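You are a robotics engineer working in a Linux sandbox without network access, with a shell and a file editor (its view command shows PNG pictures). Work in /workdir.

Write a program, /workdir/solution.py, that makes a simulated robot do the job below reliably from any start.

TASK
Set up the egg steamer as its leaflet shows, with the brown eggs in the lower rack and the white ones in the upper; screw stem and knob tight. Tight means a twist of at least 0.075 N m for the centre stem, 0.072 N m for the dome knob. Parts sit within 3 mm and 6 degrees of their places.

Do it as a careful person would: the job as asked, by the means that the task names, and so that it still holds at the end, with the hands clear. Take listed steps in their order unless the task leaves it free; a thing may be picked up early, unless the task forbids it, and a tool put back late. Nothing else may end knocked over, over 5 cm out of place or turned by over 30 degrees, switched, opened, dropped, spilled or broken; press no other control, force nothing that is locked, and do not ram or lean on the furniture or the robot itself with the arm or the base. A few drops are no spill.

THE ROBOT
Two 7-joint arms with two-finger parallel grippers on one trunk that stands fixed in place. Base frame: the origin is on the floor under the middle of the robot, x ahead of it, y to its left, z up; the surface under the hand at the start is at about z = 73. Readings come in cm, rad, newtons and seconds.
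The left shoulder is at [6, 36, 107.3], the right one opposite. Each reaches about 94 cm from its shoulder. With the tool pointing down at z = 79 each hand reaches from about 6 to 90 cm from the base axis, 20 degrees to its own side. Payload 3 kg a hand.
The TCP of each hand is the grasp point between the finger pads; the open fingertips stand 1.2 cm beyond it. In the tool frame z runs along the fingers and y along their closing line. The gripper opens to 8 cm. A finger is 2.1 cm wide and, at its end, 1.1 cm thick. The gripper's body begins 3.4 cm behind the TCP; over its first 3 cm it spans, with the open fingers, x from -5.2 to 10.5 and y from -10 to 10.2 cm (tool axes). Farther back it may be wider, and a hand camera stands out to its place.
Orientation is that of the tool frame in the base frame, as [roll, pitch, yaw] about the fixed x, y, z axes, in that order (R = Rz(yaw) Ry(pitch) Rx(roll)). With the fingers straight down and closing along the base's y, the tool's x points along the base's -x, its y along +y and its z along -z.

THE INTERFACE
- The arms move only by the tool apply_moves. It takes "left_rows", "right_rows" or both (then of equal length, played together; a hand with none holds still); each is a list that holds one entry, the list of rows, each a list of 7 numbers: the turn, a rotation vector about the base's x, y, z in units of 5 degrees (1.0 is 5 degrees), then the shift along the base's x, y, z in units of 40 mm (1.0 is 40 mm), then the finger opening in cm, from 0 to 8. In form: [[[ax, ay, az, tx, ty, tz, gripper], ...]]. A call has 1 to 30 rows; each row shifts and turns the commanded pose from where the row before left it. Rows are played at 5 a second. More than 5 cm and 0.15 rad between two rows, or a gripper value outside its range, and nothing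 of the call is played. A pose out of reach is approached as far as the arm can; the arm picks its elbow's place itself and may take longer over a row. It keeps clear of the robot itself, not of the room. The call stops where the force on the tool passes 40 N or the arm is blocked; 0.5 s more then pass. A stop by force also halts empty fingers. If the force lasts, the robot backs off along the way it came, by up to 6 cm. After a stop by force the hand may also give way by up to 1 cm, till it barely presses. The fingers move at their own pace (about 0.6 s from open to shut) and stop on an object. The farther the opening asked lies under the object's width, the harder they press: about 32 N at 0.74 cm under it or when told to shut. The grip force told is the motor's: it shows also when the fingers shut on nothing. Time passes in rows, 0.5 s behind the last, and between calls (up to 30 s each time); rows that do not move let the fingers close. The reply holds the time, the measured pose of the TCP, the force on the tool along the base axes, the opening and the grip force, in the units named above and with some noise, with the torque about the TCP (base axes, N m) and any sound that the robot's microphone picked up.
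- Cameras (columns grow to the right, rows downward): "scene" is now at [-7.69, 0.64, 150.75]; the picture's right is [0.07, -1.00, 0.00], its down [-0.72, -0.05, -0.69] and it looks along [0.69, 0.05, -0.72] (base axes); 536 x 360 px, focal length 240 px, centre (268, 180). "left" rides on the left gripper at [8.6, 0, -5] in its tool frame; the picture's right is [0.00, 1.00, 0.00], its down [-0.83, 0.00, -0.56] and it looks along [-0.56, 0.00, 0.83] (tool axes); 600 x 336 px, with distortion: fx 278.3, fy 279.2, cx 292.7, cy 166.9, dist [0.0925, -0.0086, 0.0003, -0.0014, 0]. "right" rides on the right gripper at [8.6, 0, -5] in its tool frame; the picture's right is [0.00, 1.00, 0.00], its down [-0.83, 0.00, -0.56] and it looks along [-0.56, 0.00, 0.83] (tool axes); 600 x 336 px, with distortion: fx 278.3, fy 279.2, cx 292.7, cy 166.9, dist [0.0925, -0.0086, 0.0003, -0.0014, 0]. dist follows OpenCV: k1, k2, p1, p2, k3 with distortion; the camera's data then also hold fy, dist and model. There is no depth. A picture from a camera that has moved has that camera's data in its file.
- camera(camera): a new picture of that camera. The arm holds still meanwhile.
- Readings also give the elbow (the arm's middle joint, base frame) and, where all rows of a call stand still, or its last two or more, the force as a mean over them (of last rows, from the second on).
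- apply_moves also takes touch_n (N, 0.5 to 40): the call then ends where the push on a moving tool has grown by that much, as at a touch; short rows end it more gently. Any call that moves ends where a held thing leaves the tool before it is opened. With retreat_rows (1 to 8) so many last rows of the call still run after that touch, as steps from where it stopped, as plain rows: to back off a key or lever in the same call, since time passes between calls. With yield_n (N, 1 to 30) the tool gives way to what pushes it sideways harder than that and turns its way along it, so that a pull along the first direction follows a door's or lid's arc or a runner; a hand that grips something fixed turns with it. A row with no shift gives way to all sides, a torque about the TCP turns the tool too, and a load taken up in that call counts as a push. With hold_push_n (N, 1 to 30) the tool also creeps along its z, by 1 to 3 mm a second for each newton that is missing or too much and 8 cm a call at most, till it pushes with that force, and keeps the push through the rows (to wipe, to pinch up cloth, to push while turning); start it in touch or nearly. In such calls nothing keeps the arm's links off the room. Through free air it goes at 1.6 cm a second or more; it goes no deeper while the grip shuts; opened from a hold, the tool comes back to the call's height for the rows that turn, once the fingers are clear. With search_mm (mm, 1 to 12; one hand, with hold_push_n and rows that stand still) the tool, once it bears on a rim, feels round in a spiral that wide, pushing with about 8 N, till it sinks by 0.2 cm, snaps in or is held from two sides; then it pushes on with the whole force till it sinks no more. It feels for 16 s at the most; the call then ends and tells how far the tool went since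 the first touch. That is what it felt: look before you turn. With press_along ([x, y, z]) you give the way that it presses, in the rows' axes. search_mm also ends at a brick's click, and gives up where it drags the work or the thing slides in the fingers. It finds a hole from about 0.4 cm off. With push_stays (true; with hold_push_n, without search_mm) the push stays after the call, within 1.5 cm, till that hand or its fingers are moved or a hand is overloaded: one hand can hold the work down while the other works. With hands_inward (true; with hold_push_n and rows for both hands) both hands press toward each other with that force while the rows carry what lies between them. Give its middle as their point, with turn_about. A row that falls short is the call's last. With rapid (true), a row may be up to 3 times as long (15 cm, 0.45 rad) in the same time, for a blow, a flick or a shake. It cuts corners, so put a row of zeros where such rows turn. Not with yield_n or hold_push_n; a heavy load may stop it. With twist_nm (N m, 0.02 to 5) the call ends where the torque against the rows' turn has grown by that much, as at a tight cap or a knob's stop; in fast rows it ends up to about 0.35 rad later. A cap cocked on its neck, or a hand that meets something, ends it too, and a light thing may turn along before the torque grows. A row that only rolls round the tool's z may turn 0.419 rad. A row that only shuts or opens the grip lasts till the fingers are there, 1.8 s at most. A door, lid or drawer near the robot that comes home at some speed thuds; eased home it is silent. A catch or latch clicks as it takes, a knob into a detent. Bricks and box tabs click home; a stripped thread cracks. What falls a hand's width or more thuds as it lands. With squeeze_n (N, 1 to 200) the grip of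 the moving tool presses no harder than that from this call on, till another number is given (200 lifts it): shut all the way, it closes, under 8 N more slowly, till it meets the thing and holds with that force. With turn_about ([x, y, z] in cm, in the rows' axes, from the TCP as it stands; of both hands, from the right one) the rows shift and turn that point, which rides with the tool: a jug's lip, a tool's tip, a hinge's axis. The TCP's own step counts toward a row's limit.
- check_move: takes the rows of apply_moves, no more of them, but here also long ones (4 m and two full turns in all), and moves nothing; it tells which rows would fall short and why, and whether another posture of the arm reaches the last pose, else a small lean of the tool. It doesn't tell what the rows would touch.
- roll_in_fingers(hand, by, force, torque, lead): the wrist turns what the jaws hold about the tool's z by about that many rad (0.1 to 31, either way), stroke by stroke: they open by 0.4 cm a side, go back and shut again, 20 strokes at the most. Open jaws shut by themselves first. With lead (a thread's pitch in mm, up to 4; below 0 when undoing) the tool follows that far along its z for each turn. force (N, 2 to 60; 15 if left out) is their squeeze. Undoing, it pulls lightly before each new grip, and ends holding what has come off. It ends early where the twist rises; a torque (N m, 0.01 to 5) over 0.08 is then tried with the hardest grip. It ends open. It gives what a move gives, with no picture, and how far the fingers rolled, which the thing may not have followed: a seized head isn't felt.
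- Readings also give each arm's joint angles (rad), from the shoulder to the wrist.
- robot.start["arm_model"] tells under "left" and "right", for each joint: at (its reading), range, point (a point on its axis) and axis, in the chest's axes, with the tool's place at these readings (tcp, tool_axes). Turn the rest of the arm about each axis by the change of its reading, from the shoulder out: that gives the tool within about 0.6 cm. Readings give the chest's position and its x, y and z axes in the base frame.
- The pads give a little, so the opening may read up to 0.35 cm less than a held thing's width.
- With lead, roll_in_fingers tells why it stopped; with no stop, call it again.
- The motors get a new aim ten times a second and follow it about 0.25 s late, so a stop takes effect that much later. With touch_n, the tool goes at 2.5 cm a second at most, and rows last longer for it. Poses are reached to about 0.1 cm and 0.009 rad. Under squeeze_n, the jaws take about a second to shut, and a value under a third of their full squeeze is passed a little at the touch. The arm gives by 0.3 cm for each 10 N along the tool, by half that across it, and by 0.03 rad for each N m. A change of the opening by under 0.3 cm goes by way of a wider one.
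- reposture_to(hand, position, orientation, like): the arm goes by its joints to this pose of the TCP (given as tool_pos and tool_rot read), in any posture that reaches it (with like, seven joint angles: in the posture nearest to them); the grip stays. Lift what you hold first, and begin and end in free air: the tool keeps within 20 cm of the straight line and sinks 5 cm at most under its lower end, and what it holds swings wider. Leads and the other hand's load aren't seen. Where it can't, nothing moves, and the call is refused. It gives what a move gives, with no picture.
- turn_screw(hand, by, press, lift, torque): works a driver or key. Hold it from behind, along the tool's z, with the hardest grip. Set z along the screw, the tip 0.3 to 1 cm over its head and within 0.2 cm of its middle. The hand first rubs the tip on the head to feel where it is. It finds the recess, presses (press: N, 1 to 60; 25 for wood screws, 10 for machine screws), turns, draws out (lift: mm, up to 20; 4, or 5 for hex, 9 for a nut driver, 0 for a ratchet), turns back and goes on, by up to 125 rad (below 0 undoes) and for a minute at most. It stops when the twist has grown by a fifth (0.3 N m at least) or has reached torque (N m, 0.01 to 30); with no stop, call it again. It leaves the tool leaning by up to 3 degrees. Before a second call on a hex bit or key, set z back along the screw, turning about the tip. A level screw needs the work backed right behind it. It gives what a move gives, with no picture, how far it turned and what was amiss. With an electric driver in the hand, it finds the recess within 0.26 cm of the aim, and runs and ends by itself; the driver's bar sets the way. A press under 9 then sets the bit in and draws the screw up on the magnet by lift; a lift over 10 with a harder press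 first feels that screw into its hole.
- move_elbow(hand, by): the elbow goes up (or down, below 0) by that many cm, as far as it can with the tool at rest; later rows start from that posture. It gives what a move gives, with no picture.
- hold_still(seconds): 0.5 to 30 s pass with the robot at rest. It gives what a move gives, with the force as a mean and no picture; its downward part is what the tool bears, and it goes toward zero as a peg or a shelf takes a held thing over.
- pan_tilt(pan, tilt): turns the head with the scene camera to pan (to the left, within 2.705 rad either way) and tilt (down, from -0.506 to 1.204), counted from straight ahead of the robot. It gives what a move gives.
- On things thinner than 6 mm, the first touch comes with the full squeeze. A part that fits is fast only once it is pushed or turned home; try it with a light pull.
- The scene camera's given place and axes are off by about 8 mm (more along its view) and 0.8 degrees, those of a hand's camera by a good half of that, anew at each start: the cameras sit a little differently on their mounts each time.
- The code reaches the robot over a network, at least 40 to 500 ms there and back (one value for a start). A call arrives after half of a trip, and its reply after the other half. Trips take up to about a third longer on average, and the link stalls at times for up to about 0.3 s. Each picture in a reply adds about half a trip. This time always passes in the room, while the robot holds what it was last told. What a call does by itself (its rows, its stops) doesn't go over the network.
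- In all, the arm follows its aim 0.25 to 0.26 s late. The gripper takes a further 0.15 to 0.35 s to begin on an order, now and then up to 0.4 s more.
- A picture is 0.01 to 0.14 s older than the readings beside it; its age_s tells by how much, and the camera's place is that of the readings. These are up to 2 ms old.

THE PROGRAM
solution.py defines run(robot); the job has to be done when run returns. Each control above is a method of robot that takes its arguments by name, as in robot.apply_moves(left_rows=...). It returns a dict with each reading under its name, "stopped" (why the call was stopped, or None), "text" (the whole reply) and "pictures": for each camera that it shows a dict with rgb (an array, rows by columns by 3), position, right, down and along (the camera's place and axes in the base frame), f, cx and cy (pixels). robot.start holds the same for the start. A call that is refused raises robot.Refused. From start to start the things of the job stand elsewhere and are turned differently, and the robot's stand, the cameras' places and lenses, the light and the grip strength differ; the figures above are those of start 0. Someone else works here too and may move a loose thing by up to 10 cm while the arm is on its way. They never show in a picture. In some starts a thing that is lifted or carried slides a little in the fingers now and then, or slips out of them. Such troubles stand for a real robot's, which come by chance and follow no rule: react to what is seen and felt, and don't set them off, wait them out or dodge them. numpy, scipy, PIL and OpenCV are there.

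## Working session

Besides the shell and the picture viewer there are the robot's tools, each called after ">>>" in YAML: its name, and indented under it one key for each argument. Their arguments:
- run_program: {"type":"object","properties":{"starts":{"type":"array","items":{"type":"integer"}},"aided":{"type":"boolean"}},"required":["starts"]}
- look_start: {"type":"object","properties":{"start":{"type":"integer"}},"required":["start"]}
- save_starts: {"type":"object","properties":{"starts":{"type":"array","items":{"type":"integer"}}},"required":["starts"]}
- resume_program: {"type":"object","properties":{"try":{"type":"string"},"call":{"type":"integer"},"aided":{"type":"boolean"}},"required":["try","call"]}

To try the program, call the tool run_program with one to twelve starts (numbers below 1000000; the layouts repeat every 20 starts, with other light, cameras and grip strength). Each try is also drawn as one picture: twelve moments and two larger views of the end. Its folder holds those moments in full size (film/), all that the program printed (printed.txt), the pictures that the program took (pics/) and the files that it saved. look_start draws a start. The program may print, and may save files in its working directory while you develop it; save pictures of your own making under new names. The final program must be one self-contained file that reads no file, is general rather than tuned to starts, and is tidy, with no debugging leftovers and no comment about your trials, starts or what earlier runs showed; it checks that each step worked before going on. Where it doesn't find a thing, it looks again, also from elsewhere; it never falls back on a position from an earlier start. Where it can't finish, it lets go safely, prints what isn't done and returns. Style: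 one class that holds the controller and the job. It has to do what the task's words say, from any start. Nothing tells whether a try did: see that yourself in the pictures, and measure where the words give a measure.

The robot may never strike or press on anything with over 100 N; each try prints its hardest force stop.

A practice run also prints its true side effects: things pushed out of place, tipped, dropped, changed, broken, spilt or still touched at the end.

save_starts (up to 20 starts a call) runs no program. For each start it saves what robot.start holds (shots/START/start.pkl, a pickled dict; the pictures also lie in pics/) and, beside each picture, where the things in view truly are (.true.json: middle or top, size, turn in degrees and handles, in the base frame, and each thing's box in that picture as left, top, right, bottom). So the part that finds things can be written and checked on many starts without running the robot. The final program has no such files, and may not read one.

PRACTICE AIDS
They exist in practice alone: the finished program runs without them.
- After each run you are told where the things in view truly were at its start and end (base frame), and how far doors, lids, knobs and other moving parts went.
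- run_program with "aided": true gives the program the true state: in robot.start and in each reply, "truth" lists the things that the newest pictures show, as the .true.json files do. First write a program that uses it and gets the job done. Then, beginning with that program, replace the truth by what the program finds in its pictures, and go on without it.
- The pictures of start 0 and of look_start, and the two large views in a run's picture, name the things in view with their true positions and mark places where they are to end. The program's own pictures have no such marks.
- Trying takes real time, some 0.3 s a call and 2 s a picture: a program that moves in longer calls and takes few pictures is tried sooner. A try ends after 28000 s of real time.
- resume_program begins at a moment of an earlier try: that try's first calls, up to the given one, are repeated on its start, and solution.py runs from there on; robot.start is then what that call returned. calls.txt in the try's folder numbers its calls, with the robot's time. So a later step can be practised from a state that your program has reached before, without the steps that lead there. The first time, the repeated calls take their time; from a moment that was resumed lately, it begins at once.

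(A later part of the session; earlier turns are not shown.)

```bash
cd /workdir; ls; wc -l src/*; cat dev/mk.sh; cat src/a_head.py
```

```text
dev
pics
runs
shots
solution.py
src
src_027
src_031
src_035
start0
  328 src/a_head.py
  319 src/b_vision.py
  140 src/c_motion.py
  661 src/d_job.py
    4 src/z_run.py
 1452 total
#!/bin/bash
# mk.sh EXP [STATE.pkl] : dev build ; mk.sh final : final build
cd /workdir
if [ "$1" = final ]; then cat src/[a-z]_*.py > solution.py; else cat src/[a-y]_*.py dev/tail_dev.py $1 > solution.py
if [ -n "$2" ]; then python -c "print('STATE=',repr(open('$2','rb').read()))" >> solution.py; else echo "STATE=None" >> solution.py; fi; fi
python -c "import ast;ast.parse(open('/workdir/solution.py').read())" && wc -l solution.py
"""Assemble the egg steamer: stem, rack, brown eggs, riser, rack, white eggs, dome, knob.

Every part is described by a few solids of revolution. The same solids serve to find and
measure the parts in pictures (by their outlines) and to keep the hands clear of them.
Lengths are in cm, angles in degrees unless a name or a comment says otherwise.
"""
from functools import lru_cache
from itertools import product
from types import SimpleNamespace as Record

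import cv2
import numpy as np
from scipy.spatial.transform import Rotation

# An outline is an edge in one of these tones, with the part on the stronger side.
YELLOW, BROWN, LIGHT, DARK, WHITE, ANY = range(6)
REVERSED = np.array([0, 0.4, 0, 0, 0.3, 1])  # how much an edge of the opposite sense counts

TABLE_HEIGHT = 73.0
WORK_AREA = (64.0, 0.0), (25.0, 54.0)  # middle and half size of the part of the table that the hands can work on
EGG_RADIUS, EGG_HALF, EGG_TAPER = 2.1, 2.8, 0.085
NEST_RADIUS = 4.28
NESTS = [NEST_RADIUS * np.array([x, y]) / np.sqrt(2) for x, y in ((1, 1), (1, -1), (-1, 1), (-1, -1))]

# Tubes of each part above its foot: inner and outer radius, bottom, top, tone (None: no outline), centre.
TUBES = {
    'base': [(0, 7.5, 0.3, 3.6, None), (6.15, 7.5, 3.6, 4.95, None), (7.25, 7.6, 5.0, 5.65, ANY),
             (0, 1.0, 3.6, 4.55, ANY), (0, 0.3, 4.55, 5.6, None)],
    'stem': [(0, 0.67, 0, 13.25, ANY), (0, 0.27, 13.25, 16.05, ANY)],
    'holder': [(0.8, 3.2, 0, 2.8, None)],
    'rack': [(6.17, 6.58, 0.16, 0.42, YELLOW), (0.7, 2.07, 0.2, 0.42, YELLOW), (0.7, 1.19, 0.25, 6.36, YELLOW)]
            + [(1.66, 2.25, 0.14, 0.42, YELLOW, nest) for nest in NESTS],
    'cup': [(1.7, 2.35, 0, 1.8, None)],
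    'riser': [(7.25, 7.47, 6.1, 7.1, YELLOW)],
    'dome': [(0.35, 1.37, 7.1, 8.33, YELLOW)],
    'knob': [(0, 1.56, 0.05, 1.72, DARK)],
}
# Clear walls: in the way of the hands, but not of the view.
GLASS = {'riser': [(6.85, 7.15, 0, 6.5)], 'dome': [(0, 7.15, 0, 6.0), (0, 5.8, 6.0, 7.1)]}
# Circles drawn on a face: radius, height, the face's normal and the way to the weaker side (both r, z), tone.
LINES = {
    'base': [(7.5, 1.05, (1, 0), (0, -1), YELLOW), (7.5, 1.5, (1, 0), (0, 1), YELLOW),
             (5.6, 3.6, (0, 1), (1, 0), ANY), (6.17, 4.98, (0, 1), (-1, 0), LIGHT),
             (7.15, 5.0, (0, 1), (1, 0), LIGHT)],
    'rack': [(0.7, 6.36, (0, 1), (-1, 0), YELLOW)],
    'dome': [(0.35, 8.3, (0, 1), (-1, 0), YELLOW)],
}
EGG_TONES = {'brown': BROWN, 'white': WHITE}
# Colour in the middle of a part: height, then least and most yellowness, redness and lightness.
COLOURS = {'brown': (3.0, (-0.05, 0.27, 0.15), (0.35, 0.8, 1.3)),
           'white': (3.0, (-0.12, -0.17, 0.42), (0.15, 0.22, 1.5)),
           'knob': (0.8, (-0.3, -0.35, 0.0), (0.15, 0.2, 0.9))}
# What belongs to the steamer: how many, footprint radius, height of the foot over the board where it waits.
STOCK = {'base': (1, 7.6, 0.0), 'riser': (1, 7.4, 0.0), 'rack': (2, 6.6, 0.0), 'dome': (1, 7.1, 0.0),
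         'brown': (4, 2.1, 0.4), 'white': (4, 2.1, 0.4), 'stem': (1, 2.5, 0.3), 'knob': (1, 1.6, 0.0)}
STANDS = {'brown': 'cup', 'white': 'cup', 'stem': 'holder'}
TOPPLED = 12  # an egg that leans by more is stood up in a cup before it goes into a rack

# How each part is held: height of the grip over its foot, the tool's lean, how far the fingers stay back,
# their opening, the part's width, the squeeze (N) and how far it is first lifted.
GRIPS = {kind: Record(**dict(zip(('height', 'lean', 'back', 'opening', 'width', 'squeeze', 'lift'), values)))
         for kind, values in {'stem': (13.2, 0, 0.0, 3.5, 1.28, 25, 3.5),
                              'rack': (5.65, 54, 0.6, 4.5, 2.28, 25, 1.5),
                              'brown': (2.95, 20, 0.6, 5.0, 4.2, 10, 2.5),
                              'white': (2.95, 20, 0.6, 5.0, 4.2, 10, 2.5),
                              'riser': (5.6, 27, 0.0, 2.6, 0.6, 200, 3.0),
                              'dome': (8.5, 0, 0.0, 4.6, 2.75, 25, 1.5),
                              'knob': (1.55, 0, 0.0, 5.0, 3.1, 20, 1.5)}.items()}
RISER_RADIUS = 7.15
RISER_SAG = 1.1  # about how far the ring's middle sinks when it is held by its rim

# Heights of the parts' feet over the base's foot in the finished steamer.
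STEM_SEAT, LEDGE, UPPER_SEAT, KNOB_SEAT = 4.6, 5.0, 11.4, 19.7
STUD_TOP, STEM_SHOULDER, STEM_TOP = 5.6, 18.1, 20.7
DOME_ROOF = 7.1  # over the dome's foot
EGG_SINK = 1.1  # how far an egg's tip hangs under its rack
# For a part at its seat: how far it might lean, and how far it may.
TILTS = {'stem': (1, 3), 'rack': (2, 3), 'brown': (8, 4.5), 'white': (8, 4.5), 'riser': (3, 2), 'dome': (0.5, 3),
         'knob': (0.5, 3)}
STEADY = (0.2, 0.2, 0.01, 0.01, 0.01, 0.01)  # how far the steamer may creep between two looks

# The threads: their length, the squeezes (N) for running down and for tightening, the push (N) that keeps the base
# from turning along, and the last turn with the twist (N m) that ends it.
THREADS = {'stem': Record(length=0.45, light=13, firm=30, push=6, sweep=28, twist=0.2),
           'knob': Record(length=0.6, light=6, firm=18, push=2, sweep=45, twist=0.15)}
PITCH = 0.1
LEAST_TWIST = 0.095  # N m; 0.075 is asked of the stem and 0.072 of the knob
MOST_TRIES = 8  # at one step

# The hand without its fingers, as boxes in the tool frame: lowest and highest corner.
HAND_BOXES = np.array([
    [[-3.1, -10.3, -10.0], [3.1, 10.3, -3.4]],
    [[-5.2, -2.0, -9.5], [-3.1, 2.0, -4.5]],
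    [[-3.5, -10.3, -10.0], [3.5, 10.3, -4.4]],
    [[-4.8, -4.8, -26.0], [4.8, 4.8, -10.0]],
    [[3.1, -1.2, -10.5], [8.0, 1.2, -7.2]],
    [[7.6, -1.7, -8.0], [10.6, 1.7, -5.0]]])
# Slices of a finger: from z, to z, thickness.
FINGER = ((0.2, 1.2, 1.6), (-0.8, 0.2, 2.0), (-1.8, -0.8, 2.45), (-3.5, -1.8, 2.9))
FINGER_HALF_WIDTH = 1.05

UP = np.array([0.0, 0.0, 1.0])
SIDE = {'left': 1, 'right': -1}
OTHER = {'left': 'right', 'right': 'left'}


def unit(v):
    return v / np.maximum(np.linalg.norm(v, axis=-1, keepdims=True), 1e-9)


def turn(vector):
    """Rotation matrix of a rotation vector (rad)."""
    return Rotation.from_rotvec(vector).as_matrix()


def turn_of(matrix):
    """Rotation vector (rad) of a rotation matrix."""
    return Rotation.from_matrix(matrix).as_rotvec()


def about_z(degrees):
    return turn(np.radians(degrees) * UP)


def heading(degrees):
    return about_z(degrees)[:, 0]


def tool_axes(yaw, lean=0.0):
    """Fingers down, then swung forward by lean toward the heading yaw; the camera trails low."""
    return about_z(yaw) @ turn([0, -np.radians(lean), 0]) @ np.diag([-1.0, 1.0, -1.0])


def yaw_of(rot):
    """Heading of a tool or a part, within the span that a wrist can turn through."""
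    return (np.degrees(np.arctan2(-rot[0, 1], rot[1, 1])) + 235) % 360 - 235


def tilt_of(rot):
    return np.degrees(np.arccos(np.clip(rot[2, 2], -1, 1)))


def wrap(degrees, period=360):
    return (degrees + period / 2) % period - period / 2


def righting(axis):
    """The least rotation that makes an axis point up."""
    return turn(unit(np.cross(axis, UP)) * np.arccos(np.clip(axis[2], -1, 1)))


def backed_off(pose, distance):
    return pose[0] - distance * pose[1][:, 2], pose[1]


def level_distance(one, other):
    return np.hypot(*(one - other)[:2])


def apart_from(parts, *these):
    return [part for part in parts if not any(part is this for this in these)]


def poses_between(start, end, step, swing):
    """Poses (place, axes) up to end, at most step cm and swing rad apart."""
    slew = wrap(yaw_of(end[1]) - yaw_of(start[1]))
    if abs(slew) > 45:
        slew = yaw_of(end[1]) - yaw_of(start[1])
    tip = turn_of(about_z(-slew) @ end[1] @ start[1].T)
    angle = np.linalg.norm(tip + np.radians(slew) * UP)
    count = int(np.ceil(max(np.linalg.norm(end[0] - start[0]) / step, angle / swing, 1)))
    return [(start[0] + t * (end[0] - start[0]), about_z(t * slew) @ turn(t * tip) @ start[1])
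            for t in np.arange(1, count + 1) / count]


def new_part(kind, pos, yaw=0.0):
    return Record(kind=kind, pos=np.array(pos, float), rot=about_z(yaw), seat=None, placed=False, tries=0)


def displaced(part, shift=0.0, rot=np.eye(3), pivot=0.0):
    """A copy of a part, turned about pivot and then shifted."""
    return Record(**{**vars(part), 'pos': pivot + shift + rot @ (part.pos - pivot), 'rot': rot @ part.rot})


def middle_of(egg):
    return egg.pos + EGG_HALF * egg.rot[:, 2]


def seat_of(part):
    support, offset = part.seat
    return support.pos + support.rot @ offset


def spread(part, shift, sink, sway=0.0):
    """How far a part may be off along x, y and z and turned about them; only a rack shows its heading."""
    return shift, shift, sink, sway, sway, 3.0 * (part.kind == 'rack')


def outline(part, eye, focal):
    """Points of a part's outline as seen from eye: places, tangents, outward directions and tones."""
    eye = (eye - part.pos) @ part.rot
    spacing = max(4.0 * np.linalg.norm(eye - 3 * UP) / focal, 0.1)
    pieces = []

    def add(points, tangents, outward, tone):
        pieces.append((points, np.broadcast_to(tangents, points.shape), np.broadcast_to(outward, points.shape),
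                       np.full(len(points), tone)))

    def spokes(radius):
        angles = np.linspace(0, 2 * np.pi, int(np.clip(2 * np.pi * radius / spacing, 14, 140)), endpoint=False)
        return np.stack([np.cos(angles), np.sin(angles), 0 * angles], axis=1)

    if part.kind in EGG_TONES:
        radii = np.array([EGG_RADIUS, EGG_RADIUS, EGG_HALF])
        seen_from = (eye - EGG_HALF * UP) / radii
        far = seen_from @ seen_from
        first = unit(np.cross(seen_from, [0.01, 0.02, 1.0]))
        plane = np.array([first, unit(np.cross(seen_from, first)), unit(seen_from)])
        ring = spokes(1.5 * EGG_HALF) @ plane
        sphere = seen_from / far + np.sqrt(max(1 - 1 / far, 0)) * ring
        shell = sphere * radii * (1 + EGG_TAPER * sphere[:, 2:] * [1, 1, 0])
        add(shell + EGG_HALF * UP, np.roll(shell, 1, axis=0) - np.roll(shell, -1, axis=0), sphere / radii,
            EGG_TONES[part.kind])
    for inner, outer, bottom, top, tone, *at in TUBES.get(part.kind, []):
        if tone is None:
            continue
        centre = np.append(at[0] if at else (0.0, 0.0), 0.0)
        rel = eye - centre
        for radius, side in ((outer, 1), (inner, -1))[:2 if inner > 1 else 1]:
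            out = spokes(radius)
            wall_seen = side * (out @ rel - radius) > 0
            for z, face in ((top, 1), (bottom, -1)):
                edge = out[wall_seen != (face * (rel[2] - z) > 0)]
                add(centre + radius * edge + z * UP, np.cross(UP, edge), side * edge + face * UP, tone)
        distance = np.hypot(*rel[:2])
        heights = np.arange(bottom + spacing / 2, top - spacing / 4, spacing)
        if distance > outer and len(heights):
            for way in (1, -1):
                out = heading(np.degrees(np.arctan2(rel[1], rel[0]) + way * np.arccos(outer / distance)))
                add(centre + outer * out + heights[:, None] * UP, UP, out, tone)
    for radius, z, normal, weaker, tone in LINES.get(part.kind, []):
        out = spokes(radius)
        points = radius * out + z * UP
        facing = np.sum(unit(eye - points) * (normal[0] * out + normal[1] * UP), axis=1) > 0.15
        out = out[facing]
        add(points[facing], np.cross(UP, out), weaker[0] * out + weaker[1] * UP, tone)
    points, tangents, outward, tones = (np.concatenate(column) for column in zip(*pieces))
    return points @ part.rot.T + part.pos, unit(tangents) @ part.rot.T, unit(outward) @ part.rot.T, tones


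@lru_cache(None)
def tube_table(kind):
    """Inner and outer radius, bottom, top, x and y of a part's tubes."""
    return np.array([[*tube[:4], *(tube[5] if len(tube) > 5 else (0, 0))] for tube in TUBES[kind]]).T


@lru_cache(None)
def bounding_ball(kind):
    """Height of the middle and radius of a ball round a part."""
    middle = surface(kind)[:, 2].max() / 2
    return middle, np.linalg.norm(surface(kind) - middle * UP, axis=1).max() + 0.1


def hidden_by_parts(points, eye, parts):
    """Which points have one of the parts between them and eye."""
    hidden = np.zeros(len(points), bool)
    for part in parts:
        middle, radius = bounding_ball(part.kind)
        to_middle = part.pos + middle * part.rot[:, 2] - eye
        ends = points - eye
        t = np.clip(ends @ to_middle / np.sum(ends ** 2, axis=1), 0, 1)
        near = np.flatnonzero(~hidden & (np.sum((t[:, None] * ends - to_middle) ** 2, axis=1) < radius ** 2))
        if not len(near):
            continue
        start, way = (points[near] - part.pos) @ part.rot, -ends[near] @ part.rot
        if part.kind in EGG_TONES:
            radii = np.array([EGG_RADIUS, EGG_RADIUS, EGG_HALF])
            start, way = (start - EGG_HALF * UP) / radii, way / radii
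            closest = start + np.clip(-np.sum(start * way, axis=1) / np.sum(way ** 2, axis=1), 0, 1)[:, None] * way
            closest[:, :2] /= 1 + EGG_TAPER * closest[:, 2:].clip(-1, 1)
            hidden[near] = np.sum(closest ** 2, axis=1) < 1
            continue
        inner, outer, bottom, top, x, y = tube_table(part.kind)
        x, y = start[:, :1] - x, start[:, 1:2] - y
        square, cross = np.sum(way[:, :2] ** 2, axis=1, keepdims=True) + 1e-9, x * way[:, :1] + y * way[:, 1:2]
        low, high = (((z - start[:, 2:]) / (way[:, 2:] + 1e-9)).clip(0, 1) for z in (bottom, top))
        nearest = np.clip(-cross / square, np.minimum(low, high), np.maximum(low, high))
        first, last, least = (x * x + y * y + t * (2 * cross + t * square) for t in (low, high, nearest))
        hidden[near] = np.any((low != high) & (least < outer ** 2) & (np.maximum(first, last) > inner ** 2), axis=1)
    return hidden


def hidden_by_boxes(points, eye, boxes):
    """Which points have one of the boxes between them and eye (all in one frame)."""
    enter, leave = 0.0, 1.0
    for k in range(3):
        low, high = ((side[:, k] - eye[k]) / (points[:, k:k + 1] - eye[k] + 1e-9) for side in boxes.transpose(1, 0, 2))
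        enter, leave = np.maximum(enter, np.minimum(low, high)), np.minimum(leave, np.maximum(low, high))
    return (leave > enter).any(axis=1)


def finger_boxes(opening):
    boxes = [[[-FINGER_HALF_WIDTH, opening / 2, low], [FINGER_HALF_WIDTH, opening / 2 + thick, high]]
             for low, high, thick in FINGER]
    return np.concatenate([boxes, np.sort(np.multiply(boxes, [1, -1, 1]), axis=1)])


@lru_cache(None)
def surface(kind):
    """Points all over a part, in its own frame."""
    if kind in EGG_TONES:
        circles = [(EGG_RADIUS * np.sin(a) * (1 + EGG_TAPER * np.cos(a)), EGG_HALF * (1 + np.cos(a)), 0, 0)
                   for a in np.linspace(0, np.pi, 13)]
    else:
        circles = [(outer, z, *(rest[1] if len(rest) > 1 else (0, 0)))
                   for _, outer, bottom, top, *rest in TUBES[kind] + GLASS.get(kind, [])
                   for z in np.linspace(bottom, top, 2 + int((top - bottom) / min(outer, 0.9)))]
    return np.array([[x + radius * np.cos(a), y + radius * np.sin(a), z] for radius, z, x, y in circles
                     for a in np.linspace(0, 2 * np.pi, 8 + int(8 * radius), endpoint=False)])


def gap_to_boxes(points, pose, boxes):
    """Least distance from points to boxes that are given in the frame of pose; below 0 inside."""
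    local = ((points - pose[0]) @ pose[1])[:, None]
    beyond = np.maximum(boxes[:, 0] - local, local - boxes[:, 1])
    return np.min(np.linalg.norm(beyond.clip(0), axis=-1) + beyond.max(axis=-1).clip(None, 0), initial=99.0)
```

```bash
cd /workdir; cat src/b_vision.py
```

```text
class SteamerJob:
    """The controller and the job."""

    def __init__(self, robot):
        self.robot = robot
        self.readings = dict(robot.start)
        self.openings = {hand: float(np.clip(robot.start[f'{hand}_width'], 0, 8)) for hand in SIDE}
        self.postures = {hand: list(robot.start[f'{hand}_joint angles']) for hand in SIDE}
        self.wrist_ranges = {hand: robot.start['arm_model'][hand]['range'][6] for hand in SIDE}
        self.sights = {hand: np.array([picture['position'] - self.pose(hand)[0], picture['along']]) @ self.pose(hand)[1]
                       for hand, picture in robot.start['pictures'].items() if hand in SIDE}
        self.mounts = {hand: np.zeros(6) for hand in SIDE}
        self.parts = []
        self.base = None
        self.grip = None
        self.doubted = None  # the part in work, which may be anywhere if something goes wrong
        self.spot = None  # where the work is going on
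        self.floor = TABLE_HEIGHT + 1.0

    # ------------------------------------------------------------------ pictures

    def make_view(self, camera, picture, hands):
        """A picture with its tones and its camera; hands lists each hand's place, axes and opening."""
        rgb = picture['rgb'].astype(np.float32)
        pixels = rgb[::4, ::4].reshape(-1, 3)
        pixels = pixels[(pixels.min(axis=1) > 20) & (pixels.max(axis=1) < 245)]
        grey = np.median(pixels / pixels.mean(axis=1, keepdims=True), axis=0)
        red, green, blue = cv2.split(cv2.GaussianBlur(rgb / (255 * grey).astype(np.float32), (0, 0), 0.6))
        light = (red + green + blue) / 3
        axes = np.array([picture['right'], picture['down'], picture['along']], float).T
        return Record(camera=camera, hands=hands, maps={}, place=np.array(picture['position'], float),
                      axes=Rotation.from_matrix(axes).as_matrix(), size=np.array(light.shape[::-1]),
                      focal=np.array([picture['f'], picture.get('fy', picture['f'])], float),
                      centre=np.array([picture['cx'], picture['cy']], float),
                      lens=np.array(picture.get('dist', np.zeros(5)), float),
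                      tones=[1.5 * green - blue - 0.5 * red, 1.5 * (red - 1.5 * green + 0.5 * blue), light, -light, light,
                             light], redness=red - 0.5 * (green + blue))

    def eye(self, view):
        """Place and axes of a view's camera, with the error of its mount taken out."""
        mount = self.mounts[view.camera]
        return view.place + view.axes @ mount[:3], view.axes @ turn(mount[3:])

    def project(self, view, points):
        """Pixels of points; those outside the lens's field land far off the picture."""
        place, axes = self.eye(view)
        x, y, depth = axes.T @ np.reshape(points - place, (-1, 3)).T
        x, y = (np.clip(side / np.maximum(depth, 1e-3), -2, 2) for side in (x, y))
        k1, k2, p1, p2, k3 = view.lens
        square = x * x + y * y
        gain = 1 + square * (k1 + square * (k2 + square * k3))
        gain += 2 * (p1 * y + p2 * x)
        bent = np.array([x * gain + p2 * square, y * gain + p1 * square])
        return np.reshape(bent.T * view.focal + view.centre, (*np.shape(points)[:-1], 2))

    def in_picture(self, view, pixels, margin=3):
        column, row = pixels[..., 0], pixels[..., 1]
        return (column > margin) & (row > margin) & (column < view.size[0] - 1 - margin) \
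            & (row < view.size[1] - 1 - margin)

    def hidden_by_hands(self, view, points):
        eye = self.eye(view)[0]
        hidden = np.zeros(len(points), bool)
        for hand, (place, axes, opening) in view.hands.items():
            boxes = np.concatenate([finger_boxes(opening), HAND_BOXES[:2 if hand == view.camera else None]])
            hidden |= hidden_by_boxes((points - place) @ axes, (eye - place) @ axes, boxes)
        return hidden

    def visible_outline(self, view, part, others):
        """The outline points that a view can see: places, pixels, outward normals in the picture, tones."""
        eye = self.eye(view)[0]
        points, tangents, outward, tones = outline(part, eye, view.focal[0])
        normals = unit(np.cross(tangents, eye - points))
        normals *= np.sign(np.sum(normals * outward, axis=1, keepdims=True))
        pixels = self.project(view, points)
        seen = self.in_picture(view, pixels)
        beside = (points + 0.07 * normals + 0.2 * unit(eye - points))[seen]
        seen[seen] = ~(hidden_by_parts(beside, eye, others) | self.hidden_by_hands(view, beside))
        points, pixels = points[seen], pixels[seen]
        along = unit(self.project(view, points + 0.01 * tangents[seen]) - pixels)
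        across = along[:, ::-1] * [1, -1]
        away = self.project(view, points + 0.01 * normals[seen]) - pixels
        return points, pixels, across * np.sign(np.sum(across * away, axis=1, keepdims=True)), tones[seen]

    def find_edges(self, view, pixels, normals, tones, reach):
        """For each outline point the offset (px) of the best edge along its normal, and its strength."""
        steps = np.arange(-reach - 1, reach + 1.01, 0.5)
        profiles = np.zeros((len(pixels), len(steps)), np.float32)
        for tone in np.unique(tones):
            rows = tones == tone
            for slide in (-1.2, 0, 1.2):
                spots = (pixels[rows] + slide * normals[rows, ::-1] * [1, -1])[:, None] \
                    + steps[:, None] * normals[rows, None]
                profiles[rows] += cv2.remap(view.tones[tone], spots.astype(np.float32), None, cv2.INTER_CUBIC,
                                            borderMode=cv2.BORDER_REPLICATE) / 3
        fall = profiles[:, :-2] - profiles[:, 2:]
        fall = np.maximum(fall, -fall * REVERSED[tones, None])
        before, middle, after = fall[:, :-2], fall[:, 1:-1], fall[:, 2:]
        offsets = steps[2:-2]
        merit = np.sqrt(np.clip(middle, 0, 0.15)) * np.exp(-(offsets / reach) ** 2) \
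            * ((middle >= before) & (middle > after) & (middle > 0.01))
        at = np.arange(len(pixels)), merit.argmax(axis=1)
        nudge = 0.25 * (before[at] - after[at]) / np.minimum(before[at] - 2 * middle[at] + after[at], -1e-6)
        return offsets[at[1]] + nudge.clip(-0.5, 0.5), middle[at] * (merit[at] > 0)

    def fit(self, views, groups, others=(), reaches=(5, 3.5, 2.5, 2, 2), calibrate=False):
        """Move groups of parts till their outlines lie on the edges in the views.

        Each group is a list of parts that move as one, with the spread (three shifts in cm, three turns
        in degrees, base axes) that is likely for it. With calibrate the cameras' mounts are fitted too.
        Each part is left with how many of its outline points were in sight and what share met an edge;
        that share is returned for each group.
        """
        everything = [part for parts, _ in groups for part in parts]
        everything += apart_from(others, *everything)
        cameras = sorted({view.camera for view in views}) if calibrate else []
        likely = np.concatenate([likely for _, likely in groups] + [[0.5] * 3 + [0.6] * 3] * len(cameras))
        likely = likely * np.tile([1, 1, 1] + [np.radians(1)] * 3, len(likely) // 6)
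        moved = np.concatenate([np.zeros(6 * len(groups))] + [self.mounts[camera] for camera in cameras])
        for reach in reaches:
            rows, gaps, weights, slacks, owners = [np.zeros((0, len(likely)))], [[]], [[]], [[]], []
            pivots = [parts[0].pos + 3 * parts[0].rot[:, 2] for parts, _ in groups]
            for view in views:
                place, axes = self.eye(view)
                for index, (parts, _) in enumerate(groups):
                    for part in parts:
                        points, pixels, normals, tones = self.visible_outline(view, part, everything)
                        if not len(points):
                            continue
                        gap, strength = self.find_edges(view, pixels, normals, tones, reach)
                        pull = np.stack([np.sum((self.project(view, points + 0.01 * axis) - pixels) * normals, axis=1)
                                         for axis in np.eye(3)], axis=1) / 0.01
                        row = np.zeros((len(points), len(likely)))
                        row[:, 6 * index:6 * index + 6] = np.hstack([pull, np.cross(points - pivots[index], pull)])
                        if calibrate:
                            at = 6 * (len(groups) + cameras.index(view.camera))
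                            row[:, at:at + 6] = -np.hstack([pull @ axes, np.cross(points - place, pull) @ axes])
                        rows.append(row)
                        gaps.append(gap)
                        weights.append(np.minimum(strength / 0.05, 1))
                        slacks.append(np.maximum(0.07 * np.linalg.norm(pull, axis=1), 0.9))
                        owners += [id(part)] * len(points)
            rows, gaps, weights, slacks = map(np.concatenate, (rows, gaps, weights, slacks))
            step, stiffness = np.zeros(len(likely)), 1 / np.maximum(likely, 1e-4) ** 2
            for width in np.geomspace(reach, max(0.2 * reach, 0.45), 6):
                weighted = rows.T * (weights / (1 + ((gaps - rows @ step) / width) ** 2) ** 2)
                step = np.linalg.solve(weighted @ rows + np.diag(stiffness), weighted @ gaps - stiffness * moved)
            moved += step
            met = (weights > 0) & (np.abs(gaps - rows @ step) < slacks)
            for (parts, _), pivot, change in zip(groups, pivots, step.reshape(-1, 6)):
                for part in parts:
                    part.pos = pivot + change[:3] + turn(change[3:]) @ (part.pos - pivot)
                    part.rot = turn(change[3:]) @ part.rot
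                    mine = np.array(owners) == id(part)
                    part.sighted, part.share = int(np.sum(mine)), np.sum(met & mine) / max(np.sum(mine), 1)
            for camera, mount in zip(cameras, moved[6 * len(groups):].reshape(-1, 6)):
                self.mounts[camera] = mount.copy()
        return [sum(part.share * part.sighted for part in parts) / max(sum(part.sighted for part in parts), 1)
                for parts, _ in groups]

    def edge_maps(self, view, tone):
        """For each of 16 directions, how well an edge of that tone falls off toward it near each pixel."""
        cache = view.maps
        if tone not in cache:
            slope_x, slope_y = (-cv2.Sobel(view.tones[tone], cv2.CV_32F, *order, scale=1 / 8)
                                for order in ((1, 0), (0, 1)))
            size = np.hypot(slope_x, slope_y) + 1e-6
            strength = np.clip((size - 0.006) / (0.015 if tone >= LIGHT else 0.025), 0, 1)
            maps = []
            for angle in np.arange(16) * np.pi / 8:
                agree = (slope_x * float(np.cos(angle)) + slope_y * float(np.sin(angle))) / size
                agree = np.clip(((np.abs(agree) if tone == ANY else agree) - 0.8) / 0.16, 0, 1)
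                maps.append(cv2.GaussianBlur(strength * agree, (0, 0), 0.8))
            cache[tone] = (255 * np.array(maps)).astype(np.uint8)
        return cache[tone]

    def match_map(self, views, sample, centre, half, step):
        """How well a part like sample matches the views at each spot of a grid round centre."""
        tile = 24
        counts = [int(np.ceil(2 * side / step / tile)) for side in half]
        xs, ys = (middle + step * (np.arange(count * tile) - count * tile / 2) for middle, count in zip(centre, counts))
        total, sighted = np.zeros((2, len(xs), len(ys)))
        for view, i, j in ((v, i, j) for v in views for i in range(counts[0]) for j in range(counts[1])):
            cell = np.s_[i * tile:(i + 1) * tile, j * tile:(j + 1) * tile]
            spots = np.stack(np.meshgrid(xs[cell[0]], ys[cell[1]], sample.pos[2], indexing='ij'), axis=-1)
            spots = spots.reshape(-1, 1, 3)
            shown = self.in_picture(view, self.project(view, spots[:, 0] + 2 * UP), -20)
            if not shown.any():
                continue
            part = Record(kind=sample.kind, rot=sample.rot, pos=spots[shown, 0].mean(axis=0))
            wide = Record(**{**vars(view), 'hands': {}, 'size': view.size + 600, 'centre': view.centre + 300})
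            points, _, normals, tones = self.visible_outline(wide, part, [part])
            if len(points) < 8:
                continue
            chosen = np.linspace(0, len(points) - 1, min(len(points), 90)).astype(int)
            points, normals, tones = points[chosen], normals[chosen], tones[chosen]
            pixels = self.project(view, points - part.pos + spots)
            inside = self.in_picture(view, pixels, 1)
            column, row = np.moveaxis(np.rint(pixels).astype(int) * inside[..., None], -1, 0)
            way = np.rint(np.arctan2(normals[:, 1], normals[:, 0]) * 8 / np.pi).astype(int) % 16
            match = np.zeros(inside.shape)
            for tone in np.unique(tones):
                mine = tones == tone
                match[:, mine] = self.edge_maps(view, tone)[way[mine], row[:, mine], column[:, mine]] / 255
            inside &= ~self.hand_mask(view)[row, column]
            total[cell] += (match * inside).mean(axis=1).reshape(tile, tile)
            sighted[cell] += inside.mean(axis=1).reshape(tile, tile)
        return xs, ys, total / (np.maximum(sighted, 0.6) + 0.1)

    def hand_mask(self, view):
        """The pixels that a hand's own fingers cover."""
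        if not hasattr(view, 'mask'):
            mask = np.zeros(view.size[::-1], np.uint8)
            if view.camera in view.hands:
                place, axes, opening = view.hands[view.camera]
                for box in finger_boxes(opening):
                    corners = np.stack(np.meshgrid(*box.T), axis=-1).reshape(-1, 3)
                    pixels = self.project(view, place + corners @ axes.T)
                    cv2.fillConvexPoly(mask, cv2.convexHull(pixels.astype(np.int32)), 1)
            view.mask = mask > 0
        return view.mask

    def colour_fits(self, views, part):
        if part.kind not in COLOURS:
            return True
        height, least, most = COLOURS[part.kind]
        middle, samples = part.pos + height * part.rot[:, 2], []
        for view in views:
            pixel = self.project(view, middle)
            if self.in_picture(view, pixel, 5) and not self.hidden_by_hands(view, middle[None])[0]:
                column, row = np.rint(pixel).astype(int)
                yellow, red, light = (np.percentile(tone[row - 4:row + 5, column - 4:column + 5], 35)
                                      for tone in (view.tones[YELLOW], view.redness, view.tones[LIGHT]))
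                samples.append([yellow / (light + 0.02), red / (light + 0.02), light])
        return np.sum(np.all((np.reshape(samples, (-1, 3)) > least) & (np.reshape(samples, (-1, 3)) < most), axis=1)) \
            > 0.45 * len(samples)

    def search(self, views, kind, known, count, centre, half, height, least=0.25):
        """The best matches for an upright part that stands clear of the known ones, best first."""
        radius = STOCK[kind][1]
        xs, ys, match = self.match_map(views, new_part(kind, [0, 0, height]), centre, half, 0.3)

        def rule_out(place, distance):
            match[np.hypot(xs[:, None] - place[0], ys - place[1]) < distance] = 0

        for other in known:
            if other.kind in STOCK:
                rule_out(other.pos, STOCK[other.kind][1] + radius - 1.5)
        found = []
        while len(found) < count and match.max() > least:
            i, j = np.unravel_index(match.argmax(), match.shape)
            part = new_part(kind, [xs[i], ys[j], height])
            part.match = match[i, j]
            rule_out(part.pos, 1.5)
            if self.colour_fits(views, part):
                found.append(part)
                rule_out(part.pos, 2 * radius - 1.0)
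                if kind == 'rack':
                    self.find_rack_yaw(views, part)
        return found

    def find_rack_yaw(self, views, rack):
        trials = [new_part('rack', rack.pos, yaw) for yaw in range(-45, 45, 15)]
        for trial in trials:
            self.fit(views[:2], [([trial], (0.3, 0.3, 0.3, 0.1, 0.1, 8))], reaches=(3, 2))
        best = max(trials, key=lambda trial: trial.share * trial.sighted)
        rack.rot = about_z(yaw_of(best.rot))

    def calibrate(self, views):
        """Find the error of one camera's mount from the large parts that it sees, and return those."""
        marks, centre = [], np.add(WORK_AREA[0], (0, 20 * SIDE[views[0].camera]))
        for kind in ('base', 'riser', 'rack'):
            marks += self.search(views[:1], kind, marks, STOCK[kind][0], centre, (21, 32), self.floor, least=0.42)
        groups = [([mark], (1, 1, 1, 0.01, 0.01, 5 * (mark.kind == 'rack'))) for mark in marks]
        for count in range(1, len(views) + 1 if marks else 0):
            self.fit(views[:count], groups, reaches=(6, 4, 2.5), calibrate=True)
        return [mark for mark in marks if mark.share > 0.55]

    def identify(self, views, kind, count, centre, half, height):
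        """Up to count parts of a kind, chosen among the best matches by how well their outlines fit."""
        found = self.search(views[::2] if len(views) > 4 else views, kind, self.parts, count + 3, centre, half, height)
        for part in found:
            self.fit(views, [([part], spread(part, 0.4, 0.1))], self.parts, reaches=(4, 2.5, 2))
        if kind in EGG_TONES and self.base:
            found = [egg if egg.share > 0.85 else self.fit_fallen_egg(views, egg) for egg in found]
        found = [part for part in found if part.share > 0.58 and part.sighted > 50
                 and all(np.linalg.norm(part.pos - known.pos) > 2.5 for known in self.parts if known.kind == kind)]
        return sorted(found, key=lambda part: -part.share - part.match)[:count]

    def fit_fallen_egg(self, views, egg):
        """The best fit for an egg that may lean or lie any way."""
        def settled(start, rot):
            trial = displaced(start, rot=rot, pivot=middle_of(start))
            self.fit(views, [([trial], spread(egg, 0.6, 0.6, 25))], self.parts, reaches=(9, 6, 4, 2.5, 2))
            return trial

        best = max((settled(egg, turn(heading(angle))) for angle in range(0, 360, 90)), key=lambda trial: trial.share)
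        flipped = settled(best, turn(np.pi * best.rot[:, 0]))
        return max(egg, best, flipped, key=lambda trial: trial.share - tilt_of(trial.rot) / 2000)

    def read_base_yaw(self, views):
        """The base's heading from the lettering on its wall, which marks its front; None if it isn't seen."""
        out = np.array([heading(angle) for angle in range(360)])
        ink, weight = np.zeros((2, 360))
        for view in views:
            eye = self.eye(view)[0]
            wall = self.base.pos + 7.5 * out[:, None] + np.multiply.outer([2.2, 2.5, 3.1, 3.35, 3.6, 4.2, 4.4], UP)
            pixels = self.project(view, wall)
            light = cv2.remap(view.tones[LIGHT], pixels.astype(np.float32), None, cv2.INTER_LINEAR)
            lifted = wall[:, 0] + 0.3 * out
            seen = self.in_picture(view, pixels).all(axis=1) & ~hidden_by_parts(lifted, eye, self.parts) \
                & ~self.hidden_by_hands(view, lifted)
            facing = seen * np.clip(np.sum(unit(eye - lifted) * out, axis=1) - 0.3, 0, None)
            ink += facing * (1 - light[:, 2:5].mean(axis=1) / (light[:, [0, 1, 5, 6]].mean(axis=1) + 0.01))
            weight += facing
        ink = (weight > 0.1) * (np.clip(ink / (weight + 1e-6), 0, 0.14) - 0.06)
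        lettered = sum(np.roll(ink, shift) for shift in range(-29, 31))
        return wrap(lettered.argmax() - 181.0) if lettered.max() > 1.5 else None
```

```bash
cd /workdir; cat src/c_motion.py
```

```text
    # ------------------------------------------------------------------ moving

    def call(self, control, **arguments):
        """Use a control of the robot and keep its readings; a held part goes with the hand."""
        reply = getattr(self.robot, control)(**arguments)
        self.readings.update(reply)
        if self.grip:
            place, axes = self.pose(self.grip.hand)
            self.grip.part.pos, self.grip.part.rot = place + axes @ self.grip.pos, axes @ self.grip.rot
        return reply

    def pose(self, hand):
        return (np.array(self.readings[f'{hand}_tool_pos'], float),
                Rotation.from_euler('xyz', self.readings[f'{hand}_tool_rot']).as_matrix())

    def width(self, hand):
        return self.readings[f'{hand}_width']

    def rows_along(self, hand, poses, step, swing):
        rows, last = [], self.pose(hand)
        for pose in poses:
            for place, axes in poses_between(last, pose, step, swing):
                rows.append([*(np.degrees(turn_of(axes @ last[1].T)) / 5), *((place - last[0]) / 4)])
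                last = place, axes
        return rows

    def play(self, rows, still=0, **guards):
        """Play the rows of one hand or both. True if a guard ended them; any other stop is a setback."""
        count = max(map(len, rows.values())) + still
        padded = {hand: [[*map(float, row), self.openings[hand]] for row in own + [[0] * 6] * (count - len(own))]
                  for hand, own in rows.items()}
        for first in range(0, count, 30):
            reply = self.call('apply_moves', **guards,
                              **{f'{hand}_rows': [own[first:first + 30]] for hand, own in padded.items()})
            if self.grip and (self.width(self.grip.hand) < self.grip.width - 0.5 or 'left the tool' in reply['text']):
                kind, self.grip = self.grip.part.kind, None
                raise RuntimeError(f'the {kind} has left the fingers')
            if 'out of reach' in reply['text']:
                raise RuntimeError('a pose is out of reach')
            if reply['stopped'] and 'touch_n' not in guards and 'twist_nm' not in guards:
                raise RuntimeError(reply['stopped'])
            if reply['stopped']:
                return True
        return False

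    def move(self, hand, *poses, step=4.0, swing=0.13, still=0, **guards):
        """Go through the poses. True if a guard ended the move before the last one."""
        stopped = self.play({hand: self.rows_along(hand, poses, step, swing)}, still, **guards)
        if not stopped and np.linalg.norm(self.pose(hand)[0] - poses[-1][0]) > 1.0:
            raise RuntimeError(f'the {hand} hand does not reach {np.round(poses[-1][0])}')
        return stopped

    def shift(self, hand, vector, **options):
        place, axes = self.pose(hand)
        return self.move(hand, (place + vector, axes), **options)

    def trim(self, hand, pose, tolerance=0.1):
        """Take out what a move has left of its error."""
        for _ in range(3):
            place, axes = self.pose(hand)
            if np.linalg.norm(pose[0] - place) + 10 * np.linalg.norm(turn_of(pose[1] @ axes.T)) < tolerance:
                return
            self.move(hand, pose, step=0.5, swing=0.03, still=1)

    def set_fingers(self, hand, opening, **guards):
        self.openings[hand] = float(opening)
        self.play({hand: []}, still=1, **guards)

    def look(self, hand):
        picture = self.call('camera', camera=hand)['pictures'][hand]
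        return self.make_view(hand, picture, {each: (*self.pose(each), self.width(each)) for each in SIDE})

    def viewpoint(self, hand, target, distance, yaw, lean):
        """The tool pose from which the hand's camera looks at target."""
        (mount, along), axes = self.sights[hand], tool_axes(yaw, lean)
        return target - axes @ (mount + distance * along), axes

    def obstacles(self, *without):
        return np.concatenate([np.zeros((0, 3))] + [surface(part.kind) @ part.rot.T + part.pos
                                                    for part in apart_from(self.parts, *without)])

    def clearance(self, pose, opening, points, grip=None):
        """Least distance from the points to a hand at that pose, and to what it grips."""
        points = points[(level_distance(points.T, pose[0][:, None]) < 22) & (points[:, 2] > pose[0][2] - 17)]
        gap = gap_to_boxes(points[points[:, 2] > pose[0][2] - 9], pose,
                           np.concatenate([HAND_BOXES, finger_boxes(opening)]))
        if grip:
            shape = surface(grip.part.kind)
            gap = min(gap, gap_to_boxes(points, (pose[0] + pose[1] @ grip.pos, pose[1] @ grip.rot),
                                        np.array([[shape.min(axis=0), shape.max(axis=0)]])))
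        return gap

    def travel(self, hand, goal, still=1):
        """Go to a pose by the lowest way that keeps the hand and its load clear of the parts."""
        start = self.pose(hand)
        grip = self.grip if self.grip and self.grip.hand == hand else None
        points = self.obstacles(grip and grip.part)
        opening = self.width(hand) if grip else max(self.width(hand), self.openings[hand])
        ends = [(pose[0], self.clearance(pose, opening, points, grip) - 0.3) for pose in (start, goal)]

        def is_free(route):
            return all(self.clearance(pose, opening, points, grip)
                       > min(2.0, *(gap + 0.15 * np.linalg.norm(pose[0] - end) for end, gap in ends))
                       for leg in zip([start] + route, route) for pose in poses_between(*leg, 2.5, 0.2))

        lowest = min(start[0][2], goal[0][2])
        if level_distance(start[0], goal[0]) > 8:
            lowest = max(lowest, self.floor + 9.5 + (start[0][2] - grip.part.pos[2] if grip else 2))
        for height in np.arange(lowest, max(lowest + 1, self.floor + 44), 3.0):
            route = [(np.append(place[:2], max(place[2], height)), axes) for place, axes in (start, goal)] + [goal]
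            route = [pose for before, pose in zip([start] + route, route)
                     if np.linalg.norm(pose[0] - before[0]) + np.linalg.norm(pose[1] - before[1]) > 1e-3] or [goal]
            if is_free(route):
                break
        self.move(hand, *route, step=3.0 if grip else 4.5, swing=0.11 if grip else 0.14, still=still)

    def park(self, hand):
        """Take an empty hand out of the way, and bring its arm back to the posture of the start."""
        pose = np.array([56.0, 46.0 * SIDE[hand], self.floor + 27]), tool_axes(0)
        if np.linalg.norm(self.pose(hand)[0] - pose[0]) > 2:
            self.travel(hand, pose, still=0)
        if self.is_twisted(hand):
            self.call('reposture_to', hand=hand, position=self.readings[f'{hand}_tool_pos'],
                      orientation=self.readings[f'{hand}_tool_rot'], like=self.postures[hand])

    def is_twisted(self, hand):
        return np.abs(np.subtract(self.readings[f'{hand}_joint angles'], self.postures[hand])[[0, 2]]).min() > 0.8

    def look_at(self, hand, target, distance, yaw, lean):
        """A view of target, from farther off where the hand would come too near a part."""
        points, self.openings[hand] = self.obstacles(), 8.0
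        poses = [self.viewpoint(hand, target, distance + farther, yaw, lean) for farther in range(0, 20, 2)]
        self.travel(hand, next((pose for pose in poses if self.clearance(pose, 8, points) > 2), poses[-1]), still=2)
        return self.look(hand)

    def look_round(self, hand, foot):
        """Views from three sides of what stands at foot."""
        self.park(OTHER[hand])
        return [self.look_at(hand, foot + 2 * UP, 26, yaw * SIDE[hand], 5) for yaw in (-75, -10, 50)]
```

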